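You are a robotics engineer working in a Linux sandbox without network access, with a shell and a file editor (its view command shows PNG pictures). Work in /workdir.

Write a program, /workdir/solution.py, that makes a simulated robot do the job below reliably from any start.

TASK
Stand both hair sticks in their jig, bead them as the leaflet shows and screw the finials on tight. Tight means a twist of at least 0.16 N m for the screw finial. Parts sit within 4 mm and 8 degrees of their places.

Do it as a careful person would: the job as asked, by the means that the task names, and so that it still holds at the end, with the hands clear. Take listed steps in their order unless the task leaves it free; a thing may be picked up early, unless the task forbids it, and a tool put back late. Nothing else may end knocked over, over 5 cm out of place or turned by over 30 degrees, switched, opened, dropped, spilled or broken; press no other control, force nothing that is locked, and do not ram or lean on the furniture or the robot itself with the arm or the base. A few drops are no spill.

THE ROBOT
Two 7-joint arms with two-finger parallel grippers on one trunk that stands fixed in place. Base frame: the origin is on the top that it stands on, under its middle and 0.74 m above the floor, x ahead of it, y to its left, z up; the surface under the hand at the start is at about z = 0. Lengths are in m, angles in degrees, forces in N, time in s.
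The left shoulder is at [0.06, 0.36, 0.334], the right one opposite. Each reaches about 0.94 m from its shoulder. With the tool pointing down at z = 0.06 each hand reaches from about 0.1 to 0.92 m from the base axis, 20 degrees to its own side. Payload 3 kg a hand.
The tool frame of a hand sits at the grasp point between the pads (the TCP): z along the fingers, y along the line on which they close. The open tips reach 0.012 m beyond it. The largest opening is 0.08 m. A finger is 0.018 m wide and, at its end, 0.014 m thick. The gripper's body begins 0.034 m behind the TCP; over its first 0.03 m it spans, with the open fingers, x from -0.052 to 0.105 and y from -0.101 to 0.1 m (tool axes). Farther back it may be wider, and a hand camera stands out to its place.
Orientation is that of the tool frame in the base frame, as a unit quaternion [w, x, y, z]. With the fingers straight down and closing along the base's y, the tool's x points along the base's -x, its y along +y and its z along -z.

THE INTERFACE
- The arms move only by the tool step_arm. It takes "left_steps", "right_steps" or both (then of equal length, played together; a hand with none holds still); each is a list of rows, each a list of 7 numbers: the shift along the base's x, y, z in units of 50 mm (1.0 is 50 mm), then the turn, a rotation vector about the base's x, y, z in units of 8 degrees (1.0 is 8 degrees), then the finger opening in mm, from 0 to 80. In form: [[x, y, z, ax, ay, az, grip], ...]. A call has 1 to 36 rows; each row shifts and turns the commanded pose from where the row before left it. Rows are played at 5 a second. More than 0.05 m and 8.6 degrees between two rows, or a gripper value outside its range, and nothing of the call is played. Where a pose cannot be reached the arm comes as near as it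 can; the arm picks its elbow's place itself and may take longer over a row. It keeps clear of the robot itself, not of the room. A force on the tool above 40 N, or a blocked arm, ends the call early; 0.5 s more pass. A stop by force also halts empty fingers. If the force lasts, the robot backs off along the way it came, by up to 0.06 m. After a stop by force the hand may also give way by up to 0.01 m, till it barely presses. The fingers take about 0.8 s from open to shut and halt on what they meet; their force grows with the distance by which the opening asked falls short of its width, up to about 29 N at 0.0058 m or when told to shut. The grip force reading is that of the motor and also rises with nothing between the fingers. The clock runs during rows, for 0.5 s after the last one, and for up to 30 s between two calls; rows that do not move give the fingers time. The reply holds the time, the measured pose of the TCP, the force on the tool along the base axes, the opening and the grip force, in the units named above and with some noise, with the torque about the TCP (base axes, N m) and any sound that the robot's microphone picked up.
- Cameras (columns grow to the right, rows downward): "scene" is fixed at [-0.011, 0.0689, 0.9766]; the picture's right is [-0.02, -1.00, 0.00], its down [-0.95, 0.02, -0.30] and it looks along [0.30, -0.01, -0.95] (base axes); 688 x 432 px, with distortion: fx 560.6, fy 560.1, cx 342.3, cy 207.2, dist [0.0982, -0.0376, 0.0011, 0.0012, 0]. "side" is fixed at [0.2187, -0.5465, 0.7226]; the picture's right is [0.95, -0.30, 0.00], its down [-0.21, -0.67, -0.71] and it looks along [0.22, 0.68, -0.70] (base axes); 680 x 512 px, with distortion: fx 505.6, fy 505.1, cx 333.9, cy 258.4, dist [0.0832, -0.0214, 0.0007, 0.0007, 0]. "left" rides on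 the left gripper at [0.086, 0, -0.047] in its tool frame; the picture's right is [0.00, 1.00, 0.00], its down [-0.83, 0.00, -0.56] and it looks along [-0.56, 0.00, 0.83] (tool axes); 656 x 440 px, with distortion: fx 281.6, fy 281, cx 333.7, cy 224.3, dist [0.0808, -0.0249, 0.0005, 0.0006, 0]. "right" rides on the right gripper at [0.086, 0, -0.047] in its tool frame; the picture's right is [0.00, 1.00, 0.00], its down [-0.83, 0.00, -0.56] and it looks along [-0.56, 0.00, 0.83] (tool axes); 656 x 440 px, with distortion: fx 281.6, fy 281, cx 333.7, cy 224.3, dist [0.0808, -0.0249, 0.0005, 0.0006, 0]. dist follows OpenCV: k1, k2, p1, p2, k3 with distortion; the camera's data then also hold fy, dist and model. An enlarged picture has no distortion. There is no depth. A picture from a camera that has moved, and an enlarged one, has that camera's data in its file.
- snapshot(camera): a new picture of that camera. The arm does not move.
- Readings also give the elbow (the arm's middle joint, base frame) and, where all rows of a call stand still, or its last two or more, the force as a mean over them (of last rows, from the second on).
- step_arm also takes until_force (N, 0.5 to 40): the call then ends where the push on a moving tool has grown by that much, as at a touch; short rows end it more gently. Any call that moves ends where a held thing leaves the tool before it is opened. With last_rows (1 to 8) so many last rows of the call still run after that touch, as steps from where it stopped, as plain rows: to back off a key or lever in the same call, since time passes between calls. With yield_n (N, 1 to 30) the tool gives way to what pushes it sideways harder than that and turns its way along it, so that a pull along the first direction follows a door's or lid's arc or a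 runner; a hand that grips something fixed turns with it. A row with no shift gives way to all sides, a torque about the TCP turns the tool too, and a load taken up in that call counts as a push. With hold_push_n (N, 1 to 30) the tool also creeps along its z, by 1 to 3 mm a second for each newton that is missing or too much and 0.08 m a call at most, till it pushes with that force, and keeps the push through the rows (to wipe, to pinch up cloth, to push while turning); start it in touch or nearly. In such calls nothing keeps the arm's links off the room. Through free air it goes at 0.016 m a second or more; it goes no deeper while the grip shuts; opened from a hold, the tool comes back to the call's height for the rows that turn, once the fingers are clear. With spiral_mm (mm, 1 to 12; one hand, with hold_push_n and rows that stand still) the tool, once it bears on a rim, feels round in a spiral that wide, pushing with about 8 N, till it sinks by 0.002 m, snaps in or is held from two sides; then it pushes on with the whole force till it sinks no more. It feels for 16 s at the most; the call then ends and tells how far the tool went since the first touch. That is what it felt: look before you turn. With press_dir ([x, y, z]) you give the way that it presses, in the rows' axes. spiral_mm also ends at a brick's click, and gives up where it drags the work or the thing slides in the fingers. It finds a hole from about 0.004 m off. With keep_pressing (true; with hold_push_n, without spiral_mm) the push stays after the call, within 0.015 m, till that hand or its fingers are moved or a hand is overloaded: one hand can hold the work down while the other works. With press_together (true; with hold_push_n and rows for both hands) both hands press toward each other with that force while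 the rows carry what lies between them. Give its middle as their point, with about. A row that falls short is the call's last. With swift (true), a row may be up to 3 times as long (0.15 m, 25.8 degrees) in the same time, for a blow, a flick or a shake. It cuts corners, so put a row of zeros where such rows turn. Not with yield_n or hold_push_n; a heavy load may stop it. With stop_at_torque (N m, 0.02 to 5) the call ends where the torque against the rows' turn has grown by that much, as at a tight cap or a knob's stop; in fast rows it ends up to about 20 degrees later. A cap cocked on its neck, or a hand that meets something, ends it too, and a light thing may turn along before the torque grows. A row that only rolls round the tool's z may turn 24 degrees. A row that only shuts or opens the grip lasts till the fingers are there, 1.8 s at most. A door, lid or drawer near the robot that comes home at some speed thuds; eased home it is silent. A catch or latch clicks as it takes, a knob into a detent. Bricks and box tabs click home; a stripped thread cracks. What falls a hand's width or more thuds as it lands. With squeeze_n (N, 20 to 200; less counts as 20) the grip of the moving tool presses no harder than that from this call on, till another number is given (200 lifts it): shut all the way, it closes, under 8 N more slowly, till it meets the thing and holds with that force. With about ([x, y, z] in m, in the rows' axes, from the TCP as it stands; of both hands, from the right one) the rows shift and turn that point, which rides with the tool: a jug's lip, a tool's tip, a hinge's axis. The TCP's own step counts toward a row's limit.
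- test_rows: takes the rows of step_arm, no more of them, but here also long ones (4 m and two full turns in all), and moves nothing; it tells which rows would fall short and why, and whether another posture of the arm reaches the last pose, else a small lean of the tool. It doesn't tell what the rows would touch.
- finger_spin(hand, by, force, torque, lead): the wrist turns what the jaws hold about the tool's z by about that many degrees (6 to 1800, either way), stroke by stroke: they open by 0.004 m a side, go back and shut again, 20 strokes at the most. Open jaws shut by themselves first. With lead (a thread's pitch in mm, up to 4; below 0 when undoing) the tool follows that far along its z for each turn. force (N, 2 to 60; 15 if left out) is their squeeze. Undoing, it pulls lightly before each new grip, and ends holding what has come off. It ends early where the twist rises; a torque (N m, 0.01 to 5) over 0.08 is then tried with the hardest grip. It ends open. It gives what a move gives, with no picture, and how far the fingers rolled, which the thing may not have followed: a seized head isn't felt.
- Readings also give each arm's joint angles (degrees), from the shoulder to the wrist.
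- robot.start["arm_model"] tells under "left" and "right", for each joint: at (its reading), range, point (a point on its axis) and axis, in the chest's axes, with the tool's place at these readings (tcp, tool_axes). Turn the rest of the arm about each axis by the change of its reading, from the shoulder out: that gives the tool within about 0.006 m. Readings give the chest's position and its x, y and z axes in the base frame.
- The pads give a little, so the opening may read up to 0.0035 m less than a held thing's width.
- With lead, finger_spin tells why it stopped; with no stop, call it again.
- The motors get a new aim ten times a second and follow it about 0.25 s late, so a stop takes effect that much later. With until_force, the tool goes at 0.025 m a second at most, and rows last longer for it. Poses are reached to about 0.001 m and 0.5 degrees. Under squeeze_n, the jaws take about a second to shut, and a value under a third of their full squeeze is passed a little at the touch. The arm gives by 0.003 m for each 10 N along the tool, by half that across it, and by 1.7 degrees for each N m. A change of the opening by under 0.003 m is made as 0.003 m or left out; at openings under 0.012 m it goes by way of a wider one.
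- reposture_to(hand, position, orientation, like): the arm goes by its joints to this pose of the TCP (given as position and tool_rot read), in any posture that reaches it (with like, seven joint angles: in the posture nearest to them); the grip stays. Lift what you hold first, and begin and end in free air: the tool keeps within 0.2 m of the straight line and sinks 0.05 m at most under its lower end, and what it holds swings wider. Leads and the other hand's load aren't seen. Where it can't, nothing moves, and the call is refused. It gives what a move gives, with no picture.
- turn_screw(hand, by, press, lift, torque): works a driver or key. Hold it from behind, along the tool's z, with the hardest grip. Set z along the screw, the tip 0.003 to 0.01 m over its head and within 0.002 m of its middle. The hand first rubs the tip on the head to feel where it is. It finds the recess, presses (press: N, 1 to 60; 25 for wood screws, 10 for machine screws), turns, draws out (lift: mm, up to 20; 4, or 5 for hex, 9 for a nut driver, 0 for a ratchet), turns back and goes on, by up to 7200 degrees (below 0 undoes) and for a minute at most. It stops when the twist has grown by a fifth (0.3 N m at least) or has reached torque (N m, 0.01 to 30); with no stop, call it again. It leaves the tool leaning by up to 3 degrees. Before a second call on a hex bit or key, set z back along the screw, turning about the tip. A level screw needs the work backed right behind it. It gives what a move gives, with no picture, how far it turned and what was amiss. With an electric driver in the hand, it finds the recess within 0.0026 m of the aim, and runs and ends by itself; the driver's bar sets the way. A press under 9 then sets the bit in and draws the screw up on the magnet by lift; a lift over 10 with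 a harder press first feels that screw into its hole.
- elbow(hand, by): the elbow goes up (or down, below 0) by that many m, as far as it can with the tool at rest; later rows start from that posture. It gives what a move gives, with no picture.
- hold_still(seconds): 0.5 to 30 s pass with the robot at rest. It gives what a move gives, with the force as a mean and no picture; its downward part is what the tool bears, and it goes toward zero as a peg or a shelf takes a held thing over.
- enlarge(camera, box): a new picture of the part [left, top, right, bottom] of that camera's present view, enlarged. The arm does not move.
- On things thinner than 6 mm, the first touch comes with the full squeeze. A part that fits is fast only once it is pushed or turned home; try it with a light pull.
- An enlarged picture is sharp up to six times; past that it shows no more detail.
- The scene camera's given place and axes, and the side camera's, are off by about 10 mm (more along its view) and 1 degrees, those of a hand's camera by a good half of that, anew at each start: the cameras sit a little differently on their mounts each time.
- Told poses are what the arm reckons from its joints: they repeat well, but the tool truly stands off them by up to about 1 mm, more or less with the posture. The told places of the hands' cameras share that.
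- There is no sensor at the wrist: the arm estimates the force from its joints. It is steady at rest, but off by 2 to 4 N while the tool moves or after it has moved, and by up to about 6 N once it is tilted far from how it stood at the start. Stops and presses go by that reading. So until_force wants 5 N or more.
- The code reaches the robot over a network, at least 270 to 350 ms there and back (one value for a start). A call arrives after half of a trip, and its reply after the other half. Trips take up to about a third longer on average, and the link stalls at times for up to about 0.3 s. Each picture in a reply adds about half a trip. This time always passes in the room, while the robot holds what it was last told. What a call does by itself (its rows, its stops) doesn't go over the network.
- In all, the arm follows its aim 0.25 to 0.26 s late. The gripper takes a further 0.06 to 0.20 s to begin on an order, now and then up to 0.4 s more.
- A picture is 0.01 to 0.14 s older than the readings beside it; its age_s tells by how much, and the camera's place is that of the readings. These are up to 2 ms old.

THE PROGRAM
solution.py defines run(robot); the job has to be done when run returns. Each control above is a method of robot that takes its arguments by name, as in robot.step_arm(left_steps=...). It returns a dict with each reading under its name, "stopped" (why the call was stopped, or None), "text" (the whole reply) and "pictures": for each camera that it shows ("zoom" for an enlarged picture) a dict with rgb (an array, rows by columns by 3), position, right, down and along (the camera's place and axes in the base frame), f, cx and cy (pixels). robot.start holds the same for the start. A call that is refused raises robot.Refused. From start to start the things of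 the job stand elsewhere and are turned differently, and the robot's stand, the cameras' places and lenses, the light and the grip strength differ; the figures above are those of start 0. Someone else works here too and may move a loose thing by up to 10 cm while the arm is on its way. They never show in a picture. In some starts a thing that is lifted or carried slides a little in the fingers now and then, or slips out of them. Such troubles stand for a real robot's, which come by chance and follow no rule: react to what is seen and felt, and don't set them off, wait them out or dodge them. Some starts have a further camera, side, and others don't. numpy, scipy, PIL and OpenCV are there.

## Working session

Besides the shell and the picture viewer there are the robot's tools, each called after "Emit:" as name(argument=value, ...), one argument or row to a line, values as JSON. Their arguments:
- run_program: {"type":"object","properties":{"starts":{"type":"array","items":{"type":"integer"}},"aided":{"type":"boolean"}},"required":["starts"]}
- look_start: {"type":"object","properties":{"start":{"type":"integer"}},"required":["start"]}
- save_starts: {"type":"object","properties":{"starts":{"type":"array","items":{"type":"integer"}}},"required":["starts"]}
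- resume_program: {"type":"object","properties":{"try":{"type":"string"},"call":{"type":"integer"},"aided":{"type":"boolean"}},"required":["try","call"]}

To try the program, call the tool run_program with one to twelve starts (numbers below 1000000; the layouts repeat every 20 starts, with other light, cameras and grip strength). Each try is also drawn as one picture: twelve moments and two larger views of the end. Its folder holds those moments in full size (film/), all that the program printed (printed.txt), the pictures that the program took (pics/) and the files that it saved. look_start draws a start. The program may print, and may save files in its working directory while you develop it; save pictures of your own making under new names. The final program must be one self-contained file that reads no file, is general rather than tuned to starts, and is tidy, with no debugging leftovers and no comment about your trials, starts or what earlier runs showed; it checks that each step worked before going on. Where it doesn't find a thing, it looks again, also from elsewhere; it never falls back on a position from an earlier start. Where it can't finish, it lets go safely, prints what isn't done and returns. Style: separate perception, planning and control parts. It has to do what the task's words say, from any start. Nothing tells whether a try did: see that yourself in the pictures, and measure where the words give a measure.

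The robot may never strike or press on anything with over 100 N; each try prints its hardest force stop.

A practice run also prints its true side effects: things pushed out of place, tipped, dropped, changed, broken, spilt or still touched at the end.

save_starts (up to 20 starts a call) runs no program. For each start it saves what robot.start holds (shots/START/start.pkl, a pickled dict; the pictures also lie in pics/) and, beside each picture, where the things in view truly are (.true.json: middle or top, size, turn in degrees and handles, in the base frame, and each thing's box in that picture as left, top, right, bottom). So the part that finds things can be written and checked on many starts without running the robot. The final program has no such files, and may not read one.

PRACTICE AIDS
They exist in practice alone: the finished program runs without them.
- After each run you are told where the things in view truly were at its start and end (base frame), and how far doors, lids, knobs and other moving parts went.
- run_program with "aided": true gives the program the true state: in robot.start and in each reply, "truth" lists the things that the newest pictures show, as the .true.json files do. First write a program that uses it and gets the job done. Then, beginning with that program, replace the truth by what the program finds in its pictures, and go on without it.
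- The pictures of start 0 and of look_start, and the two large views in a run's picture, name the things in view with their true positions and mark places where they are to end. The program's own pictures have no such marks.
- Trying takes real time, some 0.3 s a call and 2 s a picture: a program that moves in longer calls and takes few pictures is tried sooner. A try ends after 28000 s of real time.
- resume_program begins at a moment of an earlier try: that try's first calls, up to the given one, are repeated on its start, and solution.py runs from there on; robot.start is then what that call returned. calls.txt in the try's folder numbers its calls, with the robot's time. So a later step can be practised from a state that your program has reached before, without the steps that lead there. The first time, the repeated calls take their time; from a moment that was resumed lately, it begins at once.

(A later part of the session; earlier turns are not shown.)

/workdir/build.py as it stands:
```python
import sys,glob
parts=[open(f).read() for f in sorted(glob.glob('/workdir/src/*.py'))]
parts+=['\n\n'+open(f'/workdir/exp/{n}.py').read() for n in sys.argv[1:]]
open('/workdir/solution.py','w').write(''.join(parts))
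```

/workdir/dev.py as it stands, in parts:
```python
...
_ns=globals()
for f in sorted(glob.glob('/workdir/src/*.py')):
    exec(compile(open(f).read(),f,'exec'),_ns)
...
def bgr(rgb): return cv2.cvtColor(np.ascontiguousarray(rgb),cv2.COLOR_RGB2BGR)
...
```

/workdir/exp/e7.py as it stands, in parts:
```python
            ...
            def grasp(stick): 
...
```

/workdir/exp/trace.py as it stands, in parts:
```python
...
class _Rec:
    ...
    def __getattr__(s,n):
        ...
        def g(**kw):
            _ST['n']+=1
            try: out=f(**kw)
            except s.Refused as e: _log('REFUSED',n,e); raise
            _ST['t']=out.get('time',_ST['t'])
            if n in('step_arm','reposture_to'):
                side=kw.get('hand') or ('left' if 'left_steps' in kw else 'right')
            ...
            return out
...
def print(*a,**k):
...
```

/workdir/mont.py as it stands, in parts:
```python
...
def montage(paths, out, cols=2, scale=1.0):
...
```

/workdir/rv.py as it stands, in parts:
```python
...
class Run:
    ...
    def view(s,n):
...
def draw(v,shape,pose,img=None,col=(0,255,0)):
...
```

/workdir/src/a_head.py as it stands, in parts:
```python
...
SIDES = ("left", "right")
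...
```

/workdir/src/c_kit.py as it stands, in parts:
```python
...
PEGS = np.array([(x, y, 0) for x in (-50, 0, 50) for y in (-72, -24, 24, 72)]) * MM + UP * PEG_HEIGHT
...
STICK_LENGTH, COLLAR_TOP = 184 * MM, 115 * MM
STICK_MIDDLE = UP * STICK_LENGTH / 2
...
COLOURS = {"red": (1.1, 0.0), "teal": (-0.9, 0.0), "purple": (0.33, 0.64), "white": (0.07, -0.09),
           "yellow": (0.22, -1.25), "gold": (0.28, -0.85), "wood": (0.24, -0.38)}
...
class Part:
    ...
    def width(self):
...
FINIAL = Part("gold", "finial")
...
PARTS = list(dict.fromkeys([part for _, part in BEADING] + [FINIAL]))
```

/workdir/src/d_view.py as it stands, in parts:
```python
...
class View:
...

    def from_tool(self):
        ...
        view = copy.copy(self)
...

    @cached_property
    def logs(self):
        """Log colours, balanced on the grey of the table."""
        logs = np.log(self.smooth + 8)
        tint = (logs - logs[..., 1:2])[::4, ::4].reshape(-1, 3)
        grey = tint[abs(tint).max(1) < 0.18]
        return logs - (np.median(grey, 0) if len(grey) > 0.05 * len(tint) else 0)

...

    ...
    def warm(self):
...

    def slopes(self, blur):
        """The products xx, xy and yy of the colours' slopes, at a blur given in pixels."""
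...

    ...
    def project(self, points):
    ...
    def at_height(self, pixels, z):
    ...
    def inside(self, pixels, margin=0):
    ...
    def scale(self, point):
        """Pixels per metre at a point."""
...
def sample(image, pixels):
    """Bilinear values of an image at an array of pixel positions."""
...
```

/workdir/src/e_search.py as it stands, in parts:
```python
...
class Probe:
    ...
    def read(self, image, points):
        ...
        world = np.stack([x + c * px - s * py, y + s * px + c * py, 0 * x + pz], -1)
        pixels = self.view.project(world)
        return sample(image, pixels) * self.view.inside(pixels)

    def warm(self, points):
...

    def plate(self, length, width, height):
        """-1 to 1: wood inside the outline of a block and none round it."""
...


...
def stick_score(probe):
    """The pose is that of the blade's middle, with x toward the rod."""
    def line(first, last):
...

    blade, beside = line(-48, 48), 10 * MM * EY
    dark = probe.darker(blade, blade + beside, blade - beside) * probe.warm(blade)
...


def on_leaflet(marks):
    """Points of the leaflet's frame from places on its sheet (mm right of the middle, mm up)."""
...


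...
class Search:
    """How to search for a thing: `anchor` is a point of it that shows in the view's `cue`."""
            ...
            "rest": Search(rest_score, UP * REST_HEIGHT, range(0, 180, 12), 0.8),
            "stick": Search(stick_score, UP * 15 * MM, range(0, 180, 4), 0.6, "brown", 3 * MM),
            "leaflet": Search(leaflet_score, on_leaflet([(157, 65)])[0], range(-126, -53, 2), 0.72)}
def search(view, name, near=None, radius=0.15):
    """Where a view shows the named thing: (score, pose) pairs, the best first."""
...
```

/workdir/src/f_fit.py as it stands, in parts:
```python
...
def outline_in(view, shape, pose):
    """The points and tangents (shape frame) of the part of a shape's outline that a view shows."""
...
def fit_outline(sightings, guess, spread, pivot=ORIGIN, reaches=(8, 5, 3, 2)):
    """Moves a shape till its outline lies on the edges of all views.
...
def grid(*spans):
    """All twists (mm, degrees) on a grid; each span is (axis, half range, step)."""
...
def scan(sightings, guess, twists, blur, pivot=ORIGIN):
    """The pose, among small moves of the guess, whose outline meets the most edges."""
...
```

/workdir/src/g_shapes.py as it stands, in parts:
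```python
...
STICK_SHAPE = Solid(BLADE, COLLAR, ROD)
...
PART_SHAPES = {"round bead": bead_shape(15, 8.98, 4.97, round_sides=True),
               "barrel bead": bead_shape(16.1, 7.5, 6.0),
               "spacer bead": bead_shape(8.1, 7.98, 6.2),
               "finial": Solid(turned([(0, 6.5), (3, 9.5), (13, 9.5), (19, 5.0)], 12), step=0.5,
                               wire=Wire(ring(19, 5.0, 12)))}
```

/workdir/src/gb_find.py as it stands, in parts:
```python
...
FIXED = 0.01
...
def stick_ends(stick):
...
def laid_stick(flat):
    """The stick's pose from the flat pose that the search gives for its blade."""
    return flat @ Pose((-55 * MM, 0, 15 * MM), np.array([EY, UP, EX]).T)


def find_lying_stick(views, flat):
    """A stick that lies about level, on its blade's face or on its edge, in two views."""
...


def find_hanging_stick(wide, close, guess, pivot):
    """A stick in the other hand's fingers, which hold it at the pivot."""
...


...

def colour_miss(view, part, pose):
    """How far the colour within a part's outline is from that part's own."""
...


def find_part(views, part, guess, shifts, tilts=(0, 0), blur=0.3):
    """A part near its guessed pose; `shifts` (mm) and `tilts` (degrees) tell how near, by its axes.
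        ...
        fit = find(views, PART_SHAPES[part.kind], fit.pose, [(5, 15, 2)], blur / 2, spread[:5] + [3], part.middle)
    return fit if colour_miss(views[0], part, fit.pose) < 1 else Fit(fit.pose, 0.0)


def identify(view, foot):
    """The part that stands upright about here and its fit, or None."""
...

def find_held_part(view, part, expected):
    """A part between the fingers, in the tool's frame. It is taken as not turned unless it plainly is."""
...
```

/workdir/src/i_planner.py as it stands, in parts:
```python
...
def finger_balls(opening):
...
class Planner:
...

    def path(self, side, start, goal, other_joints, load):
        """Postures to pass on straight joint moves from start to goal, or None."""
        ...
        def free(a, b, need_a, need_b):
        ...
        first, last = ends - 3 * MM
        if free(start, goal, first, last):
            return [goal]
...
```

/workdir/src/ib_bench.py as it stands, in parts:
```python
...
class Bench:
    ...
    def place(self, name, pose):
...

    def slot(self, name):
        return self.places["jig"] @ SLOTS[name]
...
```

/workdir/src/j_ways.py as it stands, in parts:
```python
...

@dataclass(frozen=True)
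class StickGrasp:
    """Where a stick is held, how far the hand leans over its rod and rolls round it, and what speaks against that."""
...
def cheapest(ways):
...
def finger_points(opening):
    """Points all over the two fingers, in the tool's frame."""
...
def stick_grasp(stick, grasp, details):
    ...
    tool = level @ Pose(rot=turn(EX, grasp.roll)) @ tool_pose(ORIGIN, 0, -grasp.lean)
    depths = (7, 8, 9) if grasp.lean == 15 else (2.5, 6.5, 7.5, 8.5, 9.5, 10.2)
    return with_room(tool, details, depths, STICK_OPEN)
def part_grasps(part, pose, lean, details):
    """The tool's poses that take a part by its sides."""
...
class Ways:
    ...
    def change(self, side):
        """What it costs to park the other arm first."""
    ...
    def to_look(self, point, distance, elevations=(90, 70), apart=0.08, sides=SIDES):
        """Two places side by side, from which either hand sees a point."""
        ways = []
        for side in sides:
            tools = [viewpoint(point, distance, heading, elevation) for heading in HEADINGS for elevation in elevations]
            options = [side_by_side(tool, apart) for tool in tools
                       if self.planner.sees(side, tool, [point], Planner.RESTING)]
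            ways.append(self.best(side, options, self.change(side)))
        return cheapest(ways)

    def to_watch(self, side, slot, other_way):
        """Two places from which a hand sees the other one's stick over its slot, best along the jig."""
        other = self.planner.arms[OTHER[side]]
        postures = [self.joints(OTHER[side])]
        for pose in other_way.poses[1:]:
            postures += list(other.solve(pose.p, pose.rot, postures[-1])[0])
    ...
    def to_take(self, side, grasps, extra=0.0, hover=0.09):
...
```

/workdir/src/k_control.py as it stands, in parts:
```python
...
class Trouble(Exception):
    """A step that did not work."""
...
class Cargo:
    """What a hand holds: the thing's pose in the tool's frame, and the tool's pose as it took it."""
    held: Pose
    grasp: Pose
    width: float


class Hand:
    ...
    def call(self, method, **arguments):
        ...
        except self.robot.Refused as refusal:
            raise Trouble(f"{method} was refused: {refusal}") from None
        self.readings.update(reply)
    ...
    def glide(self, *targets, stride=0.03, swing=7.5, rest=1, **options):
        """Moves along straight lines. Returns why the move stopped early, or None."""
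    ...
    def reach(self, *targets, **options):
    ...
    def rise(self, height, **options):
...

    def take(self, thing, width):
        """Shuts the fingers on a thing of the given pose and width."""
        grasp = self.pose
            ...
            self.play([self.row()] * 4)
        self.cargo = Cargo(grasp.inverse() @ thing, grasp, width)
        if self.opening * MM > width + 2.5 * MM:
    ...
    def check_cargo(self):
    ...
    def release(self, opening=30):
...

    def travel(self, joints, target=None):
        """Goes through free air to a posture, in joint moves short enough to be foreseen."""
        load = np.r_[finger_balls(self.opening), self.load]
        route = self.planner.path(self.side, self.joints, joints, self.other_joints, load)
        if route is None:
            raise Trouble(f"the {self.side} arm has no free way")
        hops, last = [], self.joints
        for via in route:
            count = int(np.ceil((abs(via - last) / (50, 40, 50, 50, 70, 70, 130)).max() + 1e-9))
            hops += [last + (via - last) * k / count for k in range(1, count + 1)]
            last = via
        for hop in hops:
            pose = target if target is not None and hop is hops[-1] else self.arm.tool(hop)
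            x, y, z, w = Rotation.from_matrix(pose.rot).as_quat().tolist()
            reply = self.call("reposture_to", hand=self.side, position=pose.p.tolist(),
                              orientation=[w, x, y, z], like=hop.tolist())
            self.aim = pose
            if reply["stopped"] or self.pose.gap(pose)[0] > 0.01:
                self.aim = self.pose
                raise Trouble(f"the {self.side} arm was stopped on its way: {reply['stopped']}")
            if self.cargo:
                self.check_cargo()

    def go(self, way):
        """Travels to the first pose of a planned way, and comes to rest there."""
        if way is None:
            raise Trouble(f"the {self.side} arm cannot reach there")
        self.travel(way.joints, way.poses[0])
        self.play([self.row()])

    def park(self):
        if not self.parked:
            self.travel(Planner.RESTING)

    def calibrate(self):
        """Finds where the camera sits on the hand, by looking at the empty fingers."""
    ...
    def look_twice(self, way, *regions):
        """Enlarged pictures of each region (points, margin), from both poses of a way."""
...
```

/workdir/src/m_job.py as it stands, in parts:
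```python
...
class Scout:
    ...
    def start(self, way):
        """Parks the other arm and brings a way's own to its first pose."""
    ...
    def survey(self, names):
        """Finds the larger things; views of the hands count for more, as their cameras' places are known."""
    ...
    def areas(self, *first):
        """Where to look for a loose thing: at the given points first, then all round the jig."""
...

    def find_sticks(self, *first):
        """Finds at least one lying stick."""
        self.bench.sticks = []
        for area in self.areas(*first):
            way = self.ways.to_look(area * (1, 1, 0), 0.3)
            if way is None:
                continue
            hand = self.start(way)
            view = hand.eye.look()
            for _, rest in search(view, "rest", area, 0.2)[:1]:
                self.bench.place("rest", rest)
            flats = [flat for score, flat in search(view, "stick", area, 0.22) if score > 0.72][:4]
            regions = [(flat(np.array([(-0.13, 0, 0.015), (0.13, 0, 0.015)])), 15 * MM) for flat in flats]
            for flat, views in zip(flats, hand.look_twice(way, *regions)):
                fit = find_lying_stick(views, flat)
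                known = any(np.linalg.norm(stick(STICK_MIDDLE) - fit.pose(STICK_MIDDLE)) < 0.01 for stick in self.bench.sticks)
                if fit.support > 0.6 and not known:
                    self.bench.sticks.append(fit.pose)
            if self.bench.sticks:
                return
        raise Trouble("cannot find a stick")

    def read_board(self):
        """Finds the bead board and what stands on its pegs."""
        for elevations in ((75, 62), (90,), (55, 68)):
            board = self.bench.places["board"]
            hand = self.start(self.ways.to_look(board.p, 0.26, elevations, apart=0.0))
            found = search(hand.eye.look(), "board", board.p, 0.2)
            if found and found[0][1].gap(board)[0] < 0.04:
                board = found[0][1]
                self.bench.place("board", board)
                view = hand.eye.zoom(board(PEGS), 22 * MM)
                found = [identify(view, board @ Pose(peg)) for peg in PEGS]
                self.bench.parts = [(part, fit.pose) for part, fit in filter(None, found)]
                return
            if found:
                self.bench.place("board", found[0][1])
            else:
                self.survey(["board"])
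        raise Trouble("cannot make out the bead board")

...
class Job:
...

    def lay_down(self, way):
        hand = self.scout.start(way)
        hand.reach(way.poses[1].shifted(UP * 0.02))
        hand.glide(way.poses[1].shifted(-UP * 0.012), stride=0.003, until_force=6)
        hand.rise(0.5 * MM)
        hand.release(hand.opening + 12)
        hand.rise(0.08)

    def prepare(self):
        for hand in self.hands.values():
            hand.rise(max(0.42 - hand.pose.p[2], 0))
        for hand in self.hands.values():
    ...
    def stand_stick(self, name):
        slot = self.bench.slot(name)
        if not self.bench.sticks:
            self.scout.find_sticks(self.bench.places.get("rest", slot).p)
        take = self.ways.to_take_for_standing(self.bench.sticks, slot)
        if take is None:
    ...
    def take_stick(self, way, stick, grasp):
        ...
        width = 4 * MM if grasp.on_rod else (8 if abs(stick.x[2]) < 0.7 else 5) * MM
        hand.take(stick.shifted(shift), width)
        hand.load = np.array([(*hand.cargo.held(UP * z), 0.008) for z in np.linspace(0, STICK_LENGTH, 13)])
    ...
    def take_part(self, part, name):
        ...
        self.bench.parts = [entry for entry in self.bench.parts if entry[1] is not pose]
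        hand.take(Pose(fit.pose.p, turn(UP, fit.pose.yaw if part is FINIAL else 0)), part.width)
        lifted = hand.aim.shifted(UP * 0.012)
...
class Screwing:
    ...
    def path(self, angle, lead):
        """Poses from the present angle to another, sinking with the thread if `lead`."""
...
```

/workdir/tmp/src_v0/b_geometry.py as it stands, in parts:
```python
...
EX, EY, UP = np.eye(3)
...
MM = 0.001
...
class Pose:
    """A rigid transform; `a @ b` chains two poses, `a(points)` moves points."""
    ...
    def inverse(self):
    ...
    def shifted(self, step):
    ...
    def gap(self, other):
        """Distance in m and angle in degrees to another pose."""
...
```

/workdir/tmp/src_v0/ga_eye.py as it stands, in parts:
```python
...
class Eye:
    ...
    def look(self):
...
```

View /workdir/tmp/m.png

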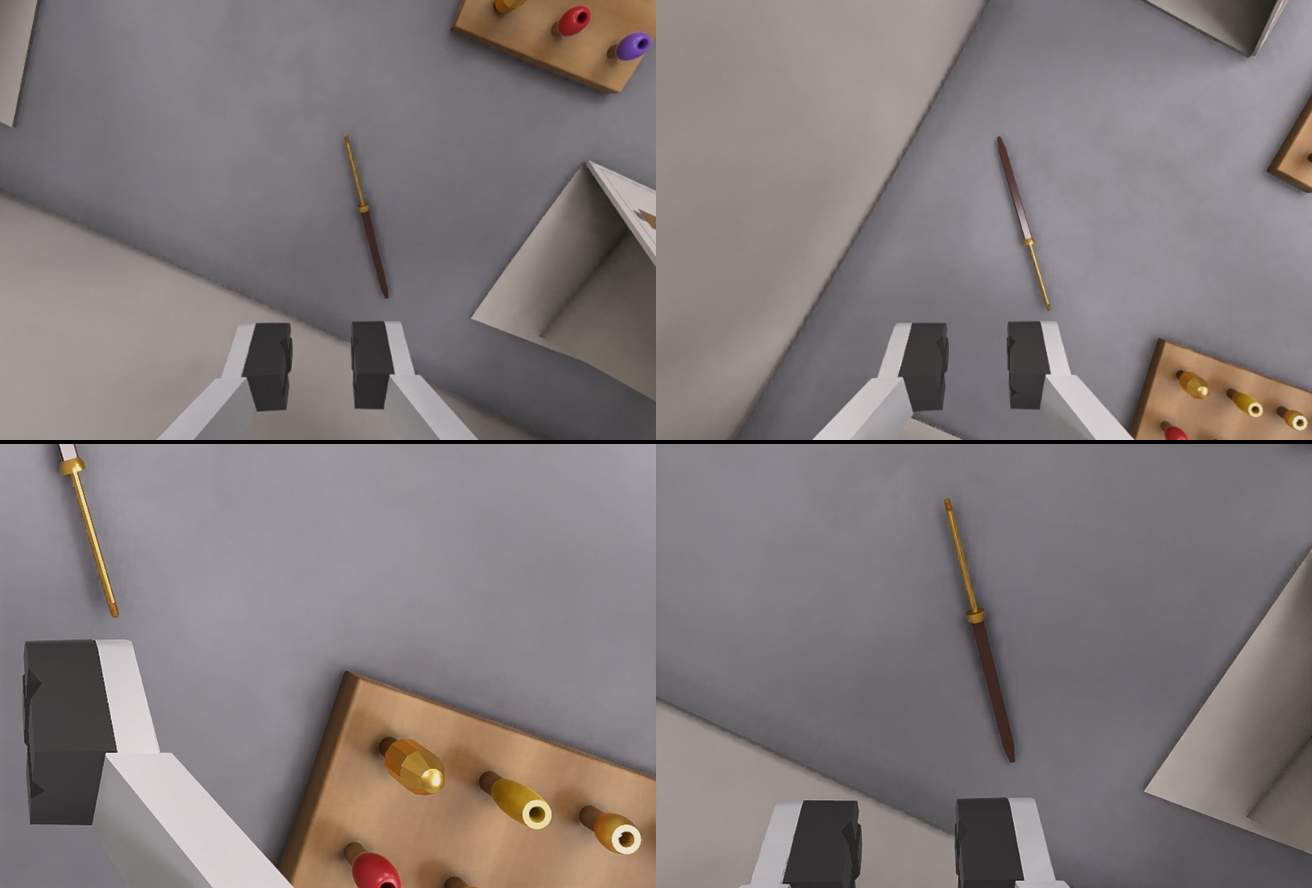

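```bash
cd /workdir && python3 - <<'E'
exec(open('rv.py').read())
r=Run('016_start2')
ims=[]
for nb,n in ((109,110),(175,176),(183,184),(191,192)):
    board=search(r.view(nb),'board')[0][1]; v=r.view(n); im=bgr(v.rgb).copy(); out=[]
    for peg in PEGS:
        f=identify(v,board@Pose(peg))
        if f: draw(v,PART_SHAPES[f[0].kind],f[1].pose,im); out.append(f'{f[0].colour[:3]}{f[0].kind[:3]} {f[1].support:.2f} {colour_miss(v,f[0],f[1].pose):.1f}')
    print(n,' | '.join(out)); ims.append(im)
montage(ims,'tmp/m.png',2,1.0)
E
```

```text
110 golfin 0.90 0.1 | yelbar 0.98 0.2 | whibar 0.87 0.2 | tearou 1.00 0.5 | redrou 1.00 0.4 | golspa 0.95 0.0 | whibar 0.95 0.2 | golfin 0.92 0.1 | purrou 1.00 0.3 | whibar 0.95 0.2 | redrou 0.85 0.2Traceback (most recent call last):
  File "<stdin>", line 5, in <module>
  File "<string>", line 13, in view
KeyError: 176
```

View /workdir/tmp/m.png

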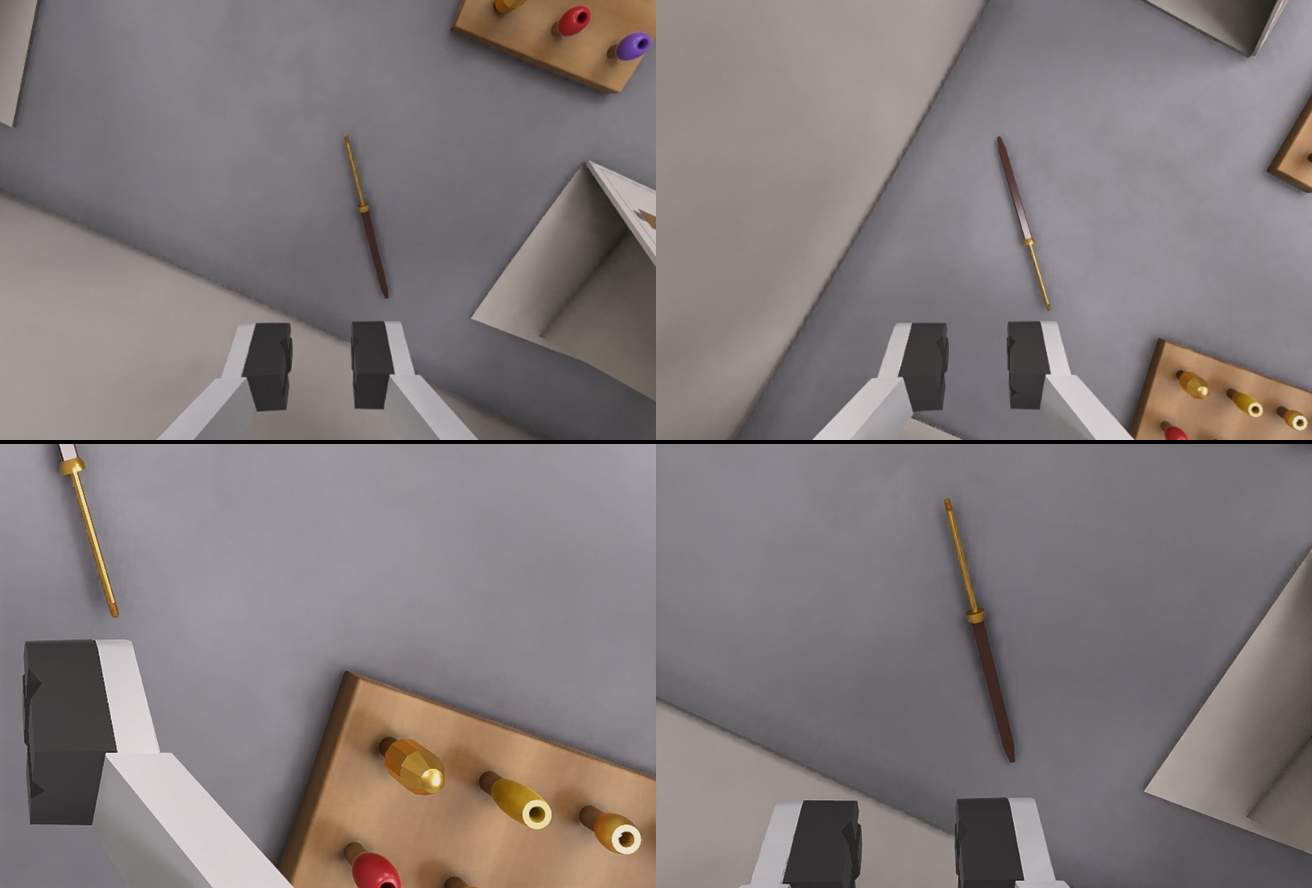

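```bash
cd /workdir && sed -i "s/except s.Refused as e: _log('REFUSED',n,e); raise/except s.Refused as e: _ST['n']-=1; _log('REFUSED',n,e,kw.get('like'),kw.get('position')); raise/" exp/trace.py && python3 - <<'E'
exec(open('rv.py').read())
r=Run('016_start2')
r.files={(k+1 if k>156 else k):f for k,f in r.files.items()}
ims=[]
for nb,n in ((109,110),(175,176),(183,184),(191,192)):
    board=search(r.view(nb),'board')[0][1]; v=r.view(n); im=bgr(v.rgb).copy(); out=[]
    for peg in PEGS:
        f=identify(v,board@Pose(peg))
        if f: draw(v,PART_SHAPES[f[0].kind],f[1].pose,im); out.append(f'{f[0].colour[:3]}{f[0].kind[:3]} {f[1].support:.2f} {colour_miss(v,f[0],f[1].pose):.1f}')
    print(n,' | '.join(out)); ims.append(im)
montage(ims,'tmp/m.png',2,1.0)
E
```

```text
110 golfin 0.90 0.1 | yelbar 0.98 0.2 | whibar 0.87 0.2 | tearou 1.00 0.5 | redrou 1.00 0.4 | golspa 0.95 0.0 | whibar 0.95 0.2 | golfin 0.92 0.1 | purrou 1.00 0.3 | whibar 0.95 0.2 | redrou 0.85 0.2
176 golfin 0.95 0.1 | golfin 0.56 1.0 | golspa 0.87 0.0 | tearou 0.94 0.1 | whibar 0.95 0.2 | golfin 0.99 0.0 | purrou 0.99 0.3 | golspa 0.65 1.0 | whibar 0.78 0.2 | redrou 0.92 0.2
184 golfin 0.99 0.1 | golspa 0.94 0.0 | tearou 0.99 0.1 | whibar 0.98 0.1 | golfin 0.89 0.1 | purrou 0.94 0.3 | whibar 0.94 0.2 | redrou 0.91 0.2
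192 redrou 0.92 0.2 | whibar 0.93 0.2 | purrou 0.93 0.2 | golfin 0.91 0.1 | whibar 0.98 0.1 | tearou 1.00 0.2 | golspa 0.92 0.1 | golfin 1.00 0.1
```

View /workdir/tmp/m.png

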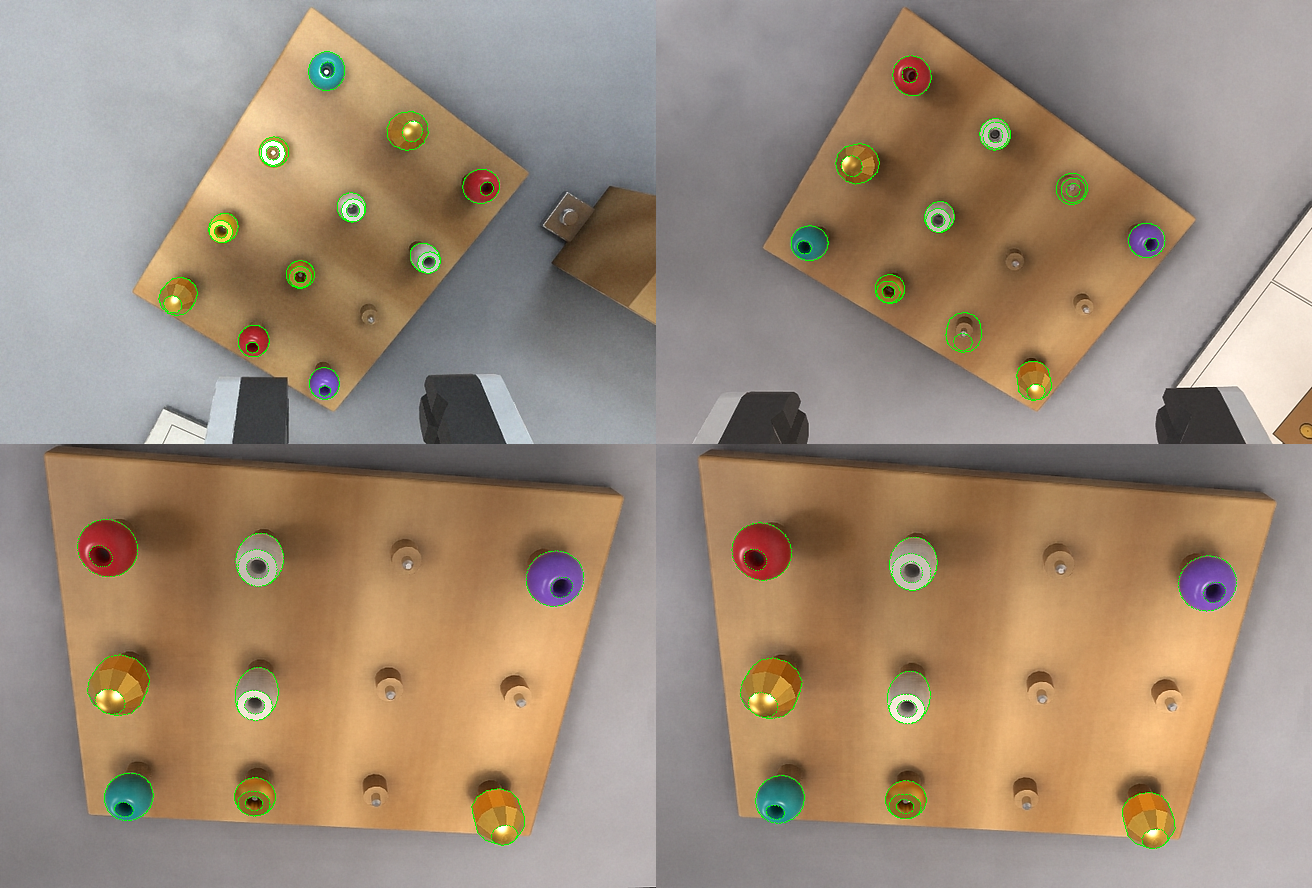

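```bash
cd /workdir && python3 - <<'E'
def sub(p,old,new,cnt=1):
    s=open(p).read(); assert s.count(old)>=1,(p,old[:60]); open(p,'w').write(s.replace(old,new))
def between(p,a,b,new):
    s=open(p).read(); i=s.index(a); j=s.index(b,i); open(p,'w').write(s[:i]+new+s[j:])
between('src/d_view.py','    @cached_property\n    def brown','    def slopes','''    @cached_property
    def thin(self):
        """0 to 1: how much a pixel differs from its surroundings, as those of a stick do."""
        return np.clip(np.linalg.norm(self.logs - cv2.GaussianBlur(self.logs, (0, 0), 8), axis=-1) / 0.5, 0, 1)

''')
sub('src/e_search.py','''        pixels = self.view.project(world)
        return sample(image, pixels) * self.view.inside(pixels)
''','''        pixels = self.view.project(world)
        return (sample(image, pixels).T * self.view.inside(pixels).T).T
''')
sub('src/e_search.py','''    def plate(self''','''    def streak(self, points, beside):
        """0 to 1 for each point: how unlike it is to what lies on its two sides, which are alike."""
        here, left, right = (self.read(self.view.logs, points + side * beside) for side in (0, -1, 1))
        unlike = np.minimum(np.linalg.norm(here - left, axis=-1), np.linalg.norm(here - right, axis=-1))
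        tints = (left - right)[..., 0] - (left - right)[..., 2]
        return np.clip(unlike / 0.45, 0, 1) * np.clip(1.5 - abs(tints) / 0.25, 0, 1) * (here[..., 0] > 0)

    def plate(self''')
between('src/e_search.py','    blade, beside = line(-48, 48)','def on_leaflet','''    blade, rod, beside = line(-48, 48), line(62, 120), 9 * MM * EY
    gold = probe.streak(rod, beside / 2) * probe.warm(rod)
    beyond = probe.streak(np.r_[line(-76, -66), line(140, 148)], beside)
    return 0.55 * probe.streak(blade, beside).mean(-1) + 0.3 * gold.mean(-1) + 0.15 * (1 - beyond.mean(-1))


''')
sub('src/e_search.py','0.6, "brown", 3 * MM','0.6, "thin", 3 * MM')
E
cat > ed.py <<'E'
def sub(p,old,new):
    p='/workdir/src/'+p+'.py'; s=open(p).read(); assert s.count(old)>=1,(p,old[:60]); open(p,'w').write(s.replace(old,new))
def between(p,a,b,new):
    p='/workdir/src/'+p+'.py'; s=open(p).read(); i=s.index(a); j=s.index(b,i) if b else len(s); open(p,'w').write(s[:i]+new+s[j:])
E
python3 - <<'E'
exec(open('rv.py').read())
import time
for name in ('015_start2','016_start5'):
  r=Run(name)
  ns=[int(l[1:4]) for l in open(r.dir+'/trace.txt') if 'search stick' in l]
  for n in ns[:13]:
    t=time.time(); v=r.view(n); near=v.at_height(v.centre,0)
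    print(n,' | '.join(f'{s:.2f} {p.p[0]*1000:.0f},{p.p[1]*1000:.0f},{p.yaw:.0f}' for s,p in search(v,'stick',near,0.22)),f'{time.time()-t:.1f}s')
E
```

```text
33 0.94 321,250,-67 | 0.89 346,191,114 | 0.85 369,267,-67 | 0.79 398,196,115 0.8s
33 0.97 101,174,-87 | 0.90 153,184,-87 | 0.86 105,102,92 | 0.78 155,114,94 1.1s
64 1.00 575,-174,-135 | 1.00 526,-223,45 | 0.90 563,-190,-136 | 0.65 752,-186,-154 0.7s
116 0.97 101,182,-87 | 0.87 105,106,92 | 0.65 207,20,90 | 0.63 134,146,2 0.9s
148 0.92 579,-284,136 | 0.89 528,-235,-45 0.6s
158 0.69 134,146,2 | 0.65 124,214,-179 | 0.65 113,145,3 | 0.64 207,28,90 | 0.62 102,295,44 0.8s
164 0.70 127,143,-176 | 0.68 130,226,-178 | 0.65 101,224,4 | 0.65 104,144,2 | 0.63 102,299,41 0.6s
172 0.70 128,132,2 | 0.70 123,212,2 | 0.69 -97,12,177 | 0.65 104,132,3 | 0.64 -73,36,-5 1.0s
185 0.69 432,369,-152 | 0.64 147,148,1 | 0.61 442,92,161 | 0.61 146,226,0 1.1s
200 0.68 134,146,1 | 0.64 207,20,90 | 0.64 113,145,5 | 0.63 127,214,-177 | 0.62 25,1,-41 0.8s
206 0.70 127,146,-178 | 0.68 130,225,2 | 0.64 101,224,4 | 0.62 102,298,40 0.6s
216 0.70 128,132,2 | 0.69 124,212,2 | 0.68 -82,11,178 | 0.64 -82,35,-2 0.9s
232 0.69 134,145,3 | 0.65 208,27,-86 | 0.65 124,213,-178 | 0.64 113,145,5 | 0.62 107,299,45 0.8s
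238 0.70 127,144,-176 | 0.68 131,225,3 | 0.64 101,224,3 | 0.62 102,298,40 0.6s
```

```bash
cd /workdir && python3 - <<'E'
exec(open('ed.py').read())
sub('e_search','"""The pose is that of the blade\'s middle, with x toward the rod."""','"""The pose is that of the stick\'s middle, with x toward the rod."""')
sub('e_search','line(-48, 48), line(62, 120)','line(-84, 12), line(28, 84)')
sub('e_search','np.r_[line(-76, -66), line(140, 148)]','np.r_[line(-110, -102), line(102, 110)]')
sub('e_search','0.55 * probe.streak(blade, beside).mean(-1) + 0.3 * gold.mean(-1) + 0.15 * (1','0.5 * probe.streak(blade, beside).mean(-1) + 0.3 * gold.mean(-1) + 0.2 * (1')
sub('e_search','Search(stick_score, UP * 15 * MM, range(0, 180, 4), 0.6, "thin", 3 * MM)','Search(stick_score, np.array([0, 0, 15 * MM]), range(0, 180, 4), 0.74, "thin", 3 * MM)')
sub('gb_find','flat @ Pose((-55 * MM, 0, 15 * MM)','flat @ Pose((-STICK_LENGTH / 2, 0, 15 * MM)')
sub('gb_find','gives for its blade."""','gives for it."""')
between('gb_find','def find_lying_stick','def find_hanging_stick','''def stick_candidates(view, near):
    """Flat poses at which a view seems to show a lying stick, one for each line."""
    flats = []
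    for _, flat in search(view, "stick", near, 0.22):
        if not any(np.all(abs(other.inverse()(flat.p)[:2]) < (0.1, 0.008)) for other in flats):
            flats.append(flat)
    return flats


def find_lying_stick(views, flat):
    """A stick that lies about level, on its blade's face or on its edge, in two views."""
    sightings = [(view, STICK_SHAPE) for view in views]
    moves = grid((0, 8, 2), (1, 20, 4), (2, 12, 3), (3, 8, 4), (4, 2, 1))
    fits = []
    for guess in (laid_stick(flat), laid_stick(flat @ Pose.flat(0, 0, 180))):
        rough = scan(sightings, guess, moves, 1.3, STICK_MIDDLE)
        for roll in (0, 90):
            rolled = rough @ Pose.flat(0, 0, roll)
            fits.append(fit_outline(sightings, rolled, (4, 4, 4, 4, 4, FIXED), STICK_MIDDLE, reaches=(8, 6, 4, 3, 2)))
    return max(fits, key=lambda fit: fit.support)


''')
between('gb_find','def identify','def find_held_part','''def identify(views, foot):
    """The part that stands upright about here and its fit, or None."""
    likely = [part for part in PARTS if colour_miss(views, part, foot) < 1.5]
    fits = [(part, find_part(views, part, foot, (3.5, 3.5, 0.3), blur=0.4)) for part in likely]
    fits = [(part, fit) for part, fit in fits if fit.support > 0.66]
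    return max(fits, key=lambda pair: pair[1].support - 0.2 * colour_miss(views, pair[0], pair[1].pose), default=None)


''')
between('gb_find','def colour_miss','def find_part','''def colour_miss(views, part, pose):
    """How far the colour within a part's outline is from that part's own."""
    middle, seen = pose(part.middle), []
    for view in views:
        rim = pose(outline_in(view, PART_SHAPES[part.kind], pose)[0])
        rim = rim[np.linalg.norm(view.project(rim) - view.project(middle), axis=1) > 0.35 * part.width * view.scale(middle)]
        if len(rim):
            seen += [sample(view.chroma, view.project(middle + share * (rim - middle))) for share in (0.6, 0.8)]
    if not seen:
        return np.inf
    own = np.array(COLOURS[part.colour])
    return float(np.linalg.norm((np.median(np.concatenate(seen), 0) - own) / (0.25 + 0.25 * abs(own))))


''')
sub('gb_find','colour_miss(views[0], part, fit.pose) < 1 ','colour_miss(views, part, fit.pose) < 0.85 ')
between('m_job','    def find_sticks','    def find_part','''    def find_sticks(self, *first):
        """Finds at least one lying stick."""
        for area in self.areas(*first):
            way = self.ways.to_look(area * (1, 1, 0), 0.3)
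            if way is None:
                continue
            hand = self.start(way)
            view = hand.eye.look()
            for _, rest in search(view, "rest", area, 0.2)[:1]:
                self.bench.place("rest", rest)
            flats = stick_candidates(view, area)[:3]
            if not flats:
                continue
            regions = [(stick_ends(laid_stick(flat)), 25 * MM) for flat in flats]
            fits = [find_lying_stick(views, flat) for flat, views in zip(flats, hand.look_twice(way, *regions))]
            fits = [fit for fit in fits if fit.support > 0.68]
            for fit in sorted(fits, key=lambda fit: fit.support):
                self.bench.lay_stick(fit.pose)
            if fits:
                return
        raise Trouble("cannot find a stick")

    def read_board(self):
        """Finds the bead board and what stands on its pegs."""
        for elevations in ((62, 54), (75,), (48, 68)):
            board = self.bench.places["board"]
            way = self.ways.to_look(board.p, 0.27, elevations)
            hand = self.start(way)
            found = search(hand.eye.look(), "board", board.p, 0.2)
            if not found:
                self.survey(["board"])
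                continue
            self.bench.place("board", found[0][1])
            if found[0][1].gap(board)[0] < 0.04:
                pegs = found[0][1](PEGS)
                views, = hand.look_twice(way, (pegs, 22 * MM))
                found = [identify(views, Pose(peg)) for peg in pegs]
                self.bench.parts = [(part, fit.pose) for part, fit in filter(None, found)]
                return
        raise Trouble("cannot make out the bead board")

''')
sub('ib_bench','    def slot(self','''    def lay_stick(self, stick):
        """Enters a lying stick, in the place of any that was known to lie there."""
        self.sticks = [other for other in self.sticks
                       if np.any(abs(stick.inverse()(other(STICK_MIDDLE)) - STICK_MIDDLE) > (0.008, 0.008, 0.1))] + [stick]

    def slot(self''')
between('k_control','    def travel(','    def go(','''    def travel(self, joints, target=None):
        """Goes through free air to a posture; where the robot refuses a move, by another way."""
        for refusals in range(6):
            try:
                return self.follow(self.route(joints, direct=not refusals), target)
            except Refusal:
                continue
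        raise Trouble(f"the {self.side} arm finds no way there")

    def route(self, joints, direct):
        """Postures on the way to another, so near to each other that the moves can be foreseen."""
        load = np.r_[finger_balls(self.opening), self.load]
        vias = self.planner.path(self.side, self.joints, joints, self.other_joints, load, direct)
        if vias is None:
            raise Trouble(f"the {self.side} arm has no free way")
        hops = []
        for last, via in zip([self.joints, *vias], vias):
            count = int(np.ceil((abs(via - last) / (50, 40, 50, 50, 70, 70, 130)).max() + 1e-9))
            hops += [last + (via - last) * k / count for k in range(1, count + 1)]
        return hops

    def follow(self, hops, target):
        for hop in hops:
            pose = target if target is not None and hop is hops[-1] else self.arm.tool(hop)
            x, y, z, w = Rotation.from_matrix(pose.rot).as_quat().tolist()
            reply = self.call("reposture_to", hand=self.side, position=pose.p.tolist(),
                              orientation=[w, x, y, z], like=hop.tolist())
            self.aim = pose
            if reply["stopped"] or self.pose.gap(pose)[0] > 0.01:
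                self.aim = self.pose
                raise Trouble(f"the {self.side} arm was stopped on its way: {reply['stopped']}")
            if self.cargo:
                self.check_cargo()

''')
sub('k_control','@dataclass\nclass Cargo','class Refusal(Trouble):\n    """A call that the robot did not carry out."""\n\n\n@dataclass\nclass Cargo')
sub('k_control','raise Trouble(f"{method} was refused','raise Refusal(f"{method} was refused')
sub('i_planner','def path(self, side, start, goal, other_joints, load):','def path(self, side, start, goal, other_joints, load, direct=True):')
sub('i_planner','if free(start, goal, first, last):','if direct and free(start, goal, first, last):')
between('j_ways','        ways = []\n        for lean in (0, 12, 20, 28):',None,'''        ways = []
        for lean in (0, 12, 20, 28):
            grasps = part_grasps(part, pose, lean, details)
            for side in SIDES:
                take = cheapest(self.to_take(side, grasps, self.change(side) + lean / 20, hover=0.035))
                rest = take and onward(side, take.poses[-1].inverse() @ pose, tip)
                if rest:
                    take.cost += rest.cost
                    ways.append(take)
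            if ways and cheapest(ways).cost < 3.5:
                break
        return cheapest(ways)
''')
between('m_job','    def lay_down','    def prepare','''    def lay_down(self, way):
        """Lowers the cargo till it or the fingers all but touch the table, and lets go."""
        hand = self.scout.start(way)
        points = np.r_[finger_points(hand.opening + 12), hand.cargo.held(hand.cargo.hull)]
        tool = way.poses[1].shifted(UP * (1.5 * MM - way.poses[1](points)[:, 2].min()))
        hand.reach(tool.shifted(UP * 0.015))
        hand.glide(tool, stride=0.002, until_force=6)
        hand.release(hand.opening + 12)
        hand.rise(0.08)

''')
sub('k_control','''    grasp: Pose
    width: float
''','''    grasp: Pose
    width: float
    hull: np.ndarray
''')
sub('k_control','''    def take(self, thing, width):
        """Shuts the fingers on a thing of the given pose and width."""''','''    def take(self, thing, width, shape):
        """Shuts the fingers on a thing of the given pose, width and shape."""''')
sub('k_control','Cargo(grasp.inverse() @ thing, grasp, width)','Cargo(grasp.inverse() @ thing, grasp, width, np.concatenate(shape.pieces))')
sub('m_job','hand.take(stick.shifted(shift), width)','hand.take(stick.shifted(shift), width, STICK_SHAPE)')
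sub('m_job','if part is FINIAL else 0)), part.width)','if part is FINIAL else 0)), part.width, PART_SHAPES[part.kind])')
sub('j_ways','depths = (7, 8, 9) if grasp.lean == 15 else','depths = (7, 8, 9) if grasp.lean == 15 or (grasp.lean == 0 and not grasp.on_rod) else')
sub('m_job','''        if not self.bench.sticks:
            self.scout.find_sticks(self.bench.places.get("rest", slot).p)
''','''        if not self.bench.sticks:
            self.scout.find_sticks(self.bench.places.get("rest", slot).p)
''')
E
python3 - <<'E'
exec(open('rv.py').read())
import time
for name,sets in (('015_start2',[(33,34,38)]),('016_start5',[(33,34,38),(64,65,70),(116,117,121),(148,148,148),(158,158,158),(164,164,164)])):
  r=Run(name)
  for n,a,b in sets:
    t=time.time(); v=r.view(n); near=v.at_height(v.centre,0)
    fl=stick_candidates(v,near)
    print(n,' | '.join(f'{s:.2f} {p.p[0]*1000:.0f},{p.p[1]*1000:.0f},{p.yaw:.0f}' for s,p in search(v,'stick',near,0.22)),len(fl))
    for f in fl:
        fit=find_lying_stick([r.view(a),r.view(b)],f); print('   ',round(fit.support,2),fit.pose(STICK_MIDDLE),fit.pose.z,f'{time.time()-t:.1f}s')
E
```

```text
33 0.94 334,219,-67 | 0.86 382,236,-67 | 0.74 314,266,-68 2
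    0.91 [0.3333 0.2157 0.0255] [ 0.3911 -0.9203  0.0018] 3.5s
    0.93 [0.3794 0.2353 0.0256] [ 0.3908 -0.9205  0.0022] 5.9s
33 0.96 103,146,-87 | 0.91 155,148,-87 | 0.82 103,119,-86 2
    0.81 [0.1038 0.1446 0.0243] [ 0.049  -0.9988 -0.0007] 4.1s
    0.88 [0.1539 0.1471 0.0243] [ 0.0495 -0.9988  0.0022] 6.7s
64 1.00 551,-198,-135 | 0.89 538,-214,-136 1
    0.88 [ 0.553  -0.1967  0.0067] [-0.7036 -0.7096  0.0381] 3.6s
116 0.96 103,146,-87 | 0.79 104,122,-86 1
    0.8 [0.1034 0.1454 0.0253] [ 0.05   -0.9986 -0.0141] 4.3s
148 0.92 552,-258,136 1
    0.85 [ 0.551  -0.2633 -0.0043] [-0.721   0.6798 -0.1339] 3.4s
158  0
164  0
```

```bash
cd /workdir && python3 build.py trace
```

```text
(no output)
```

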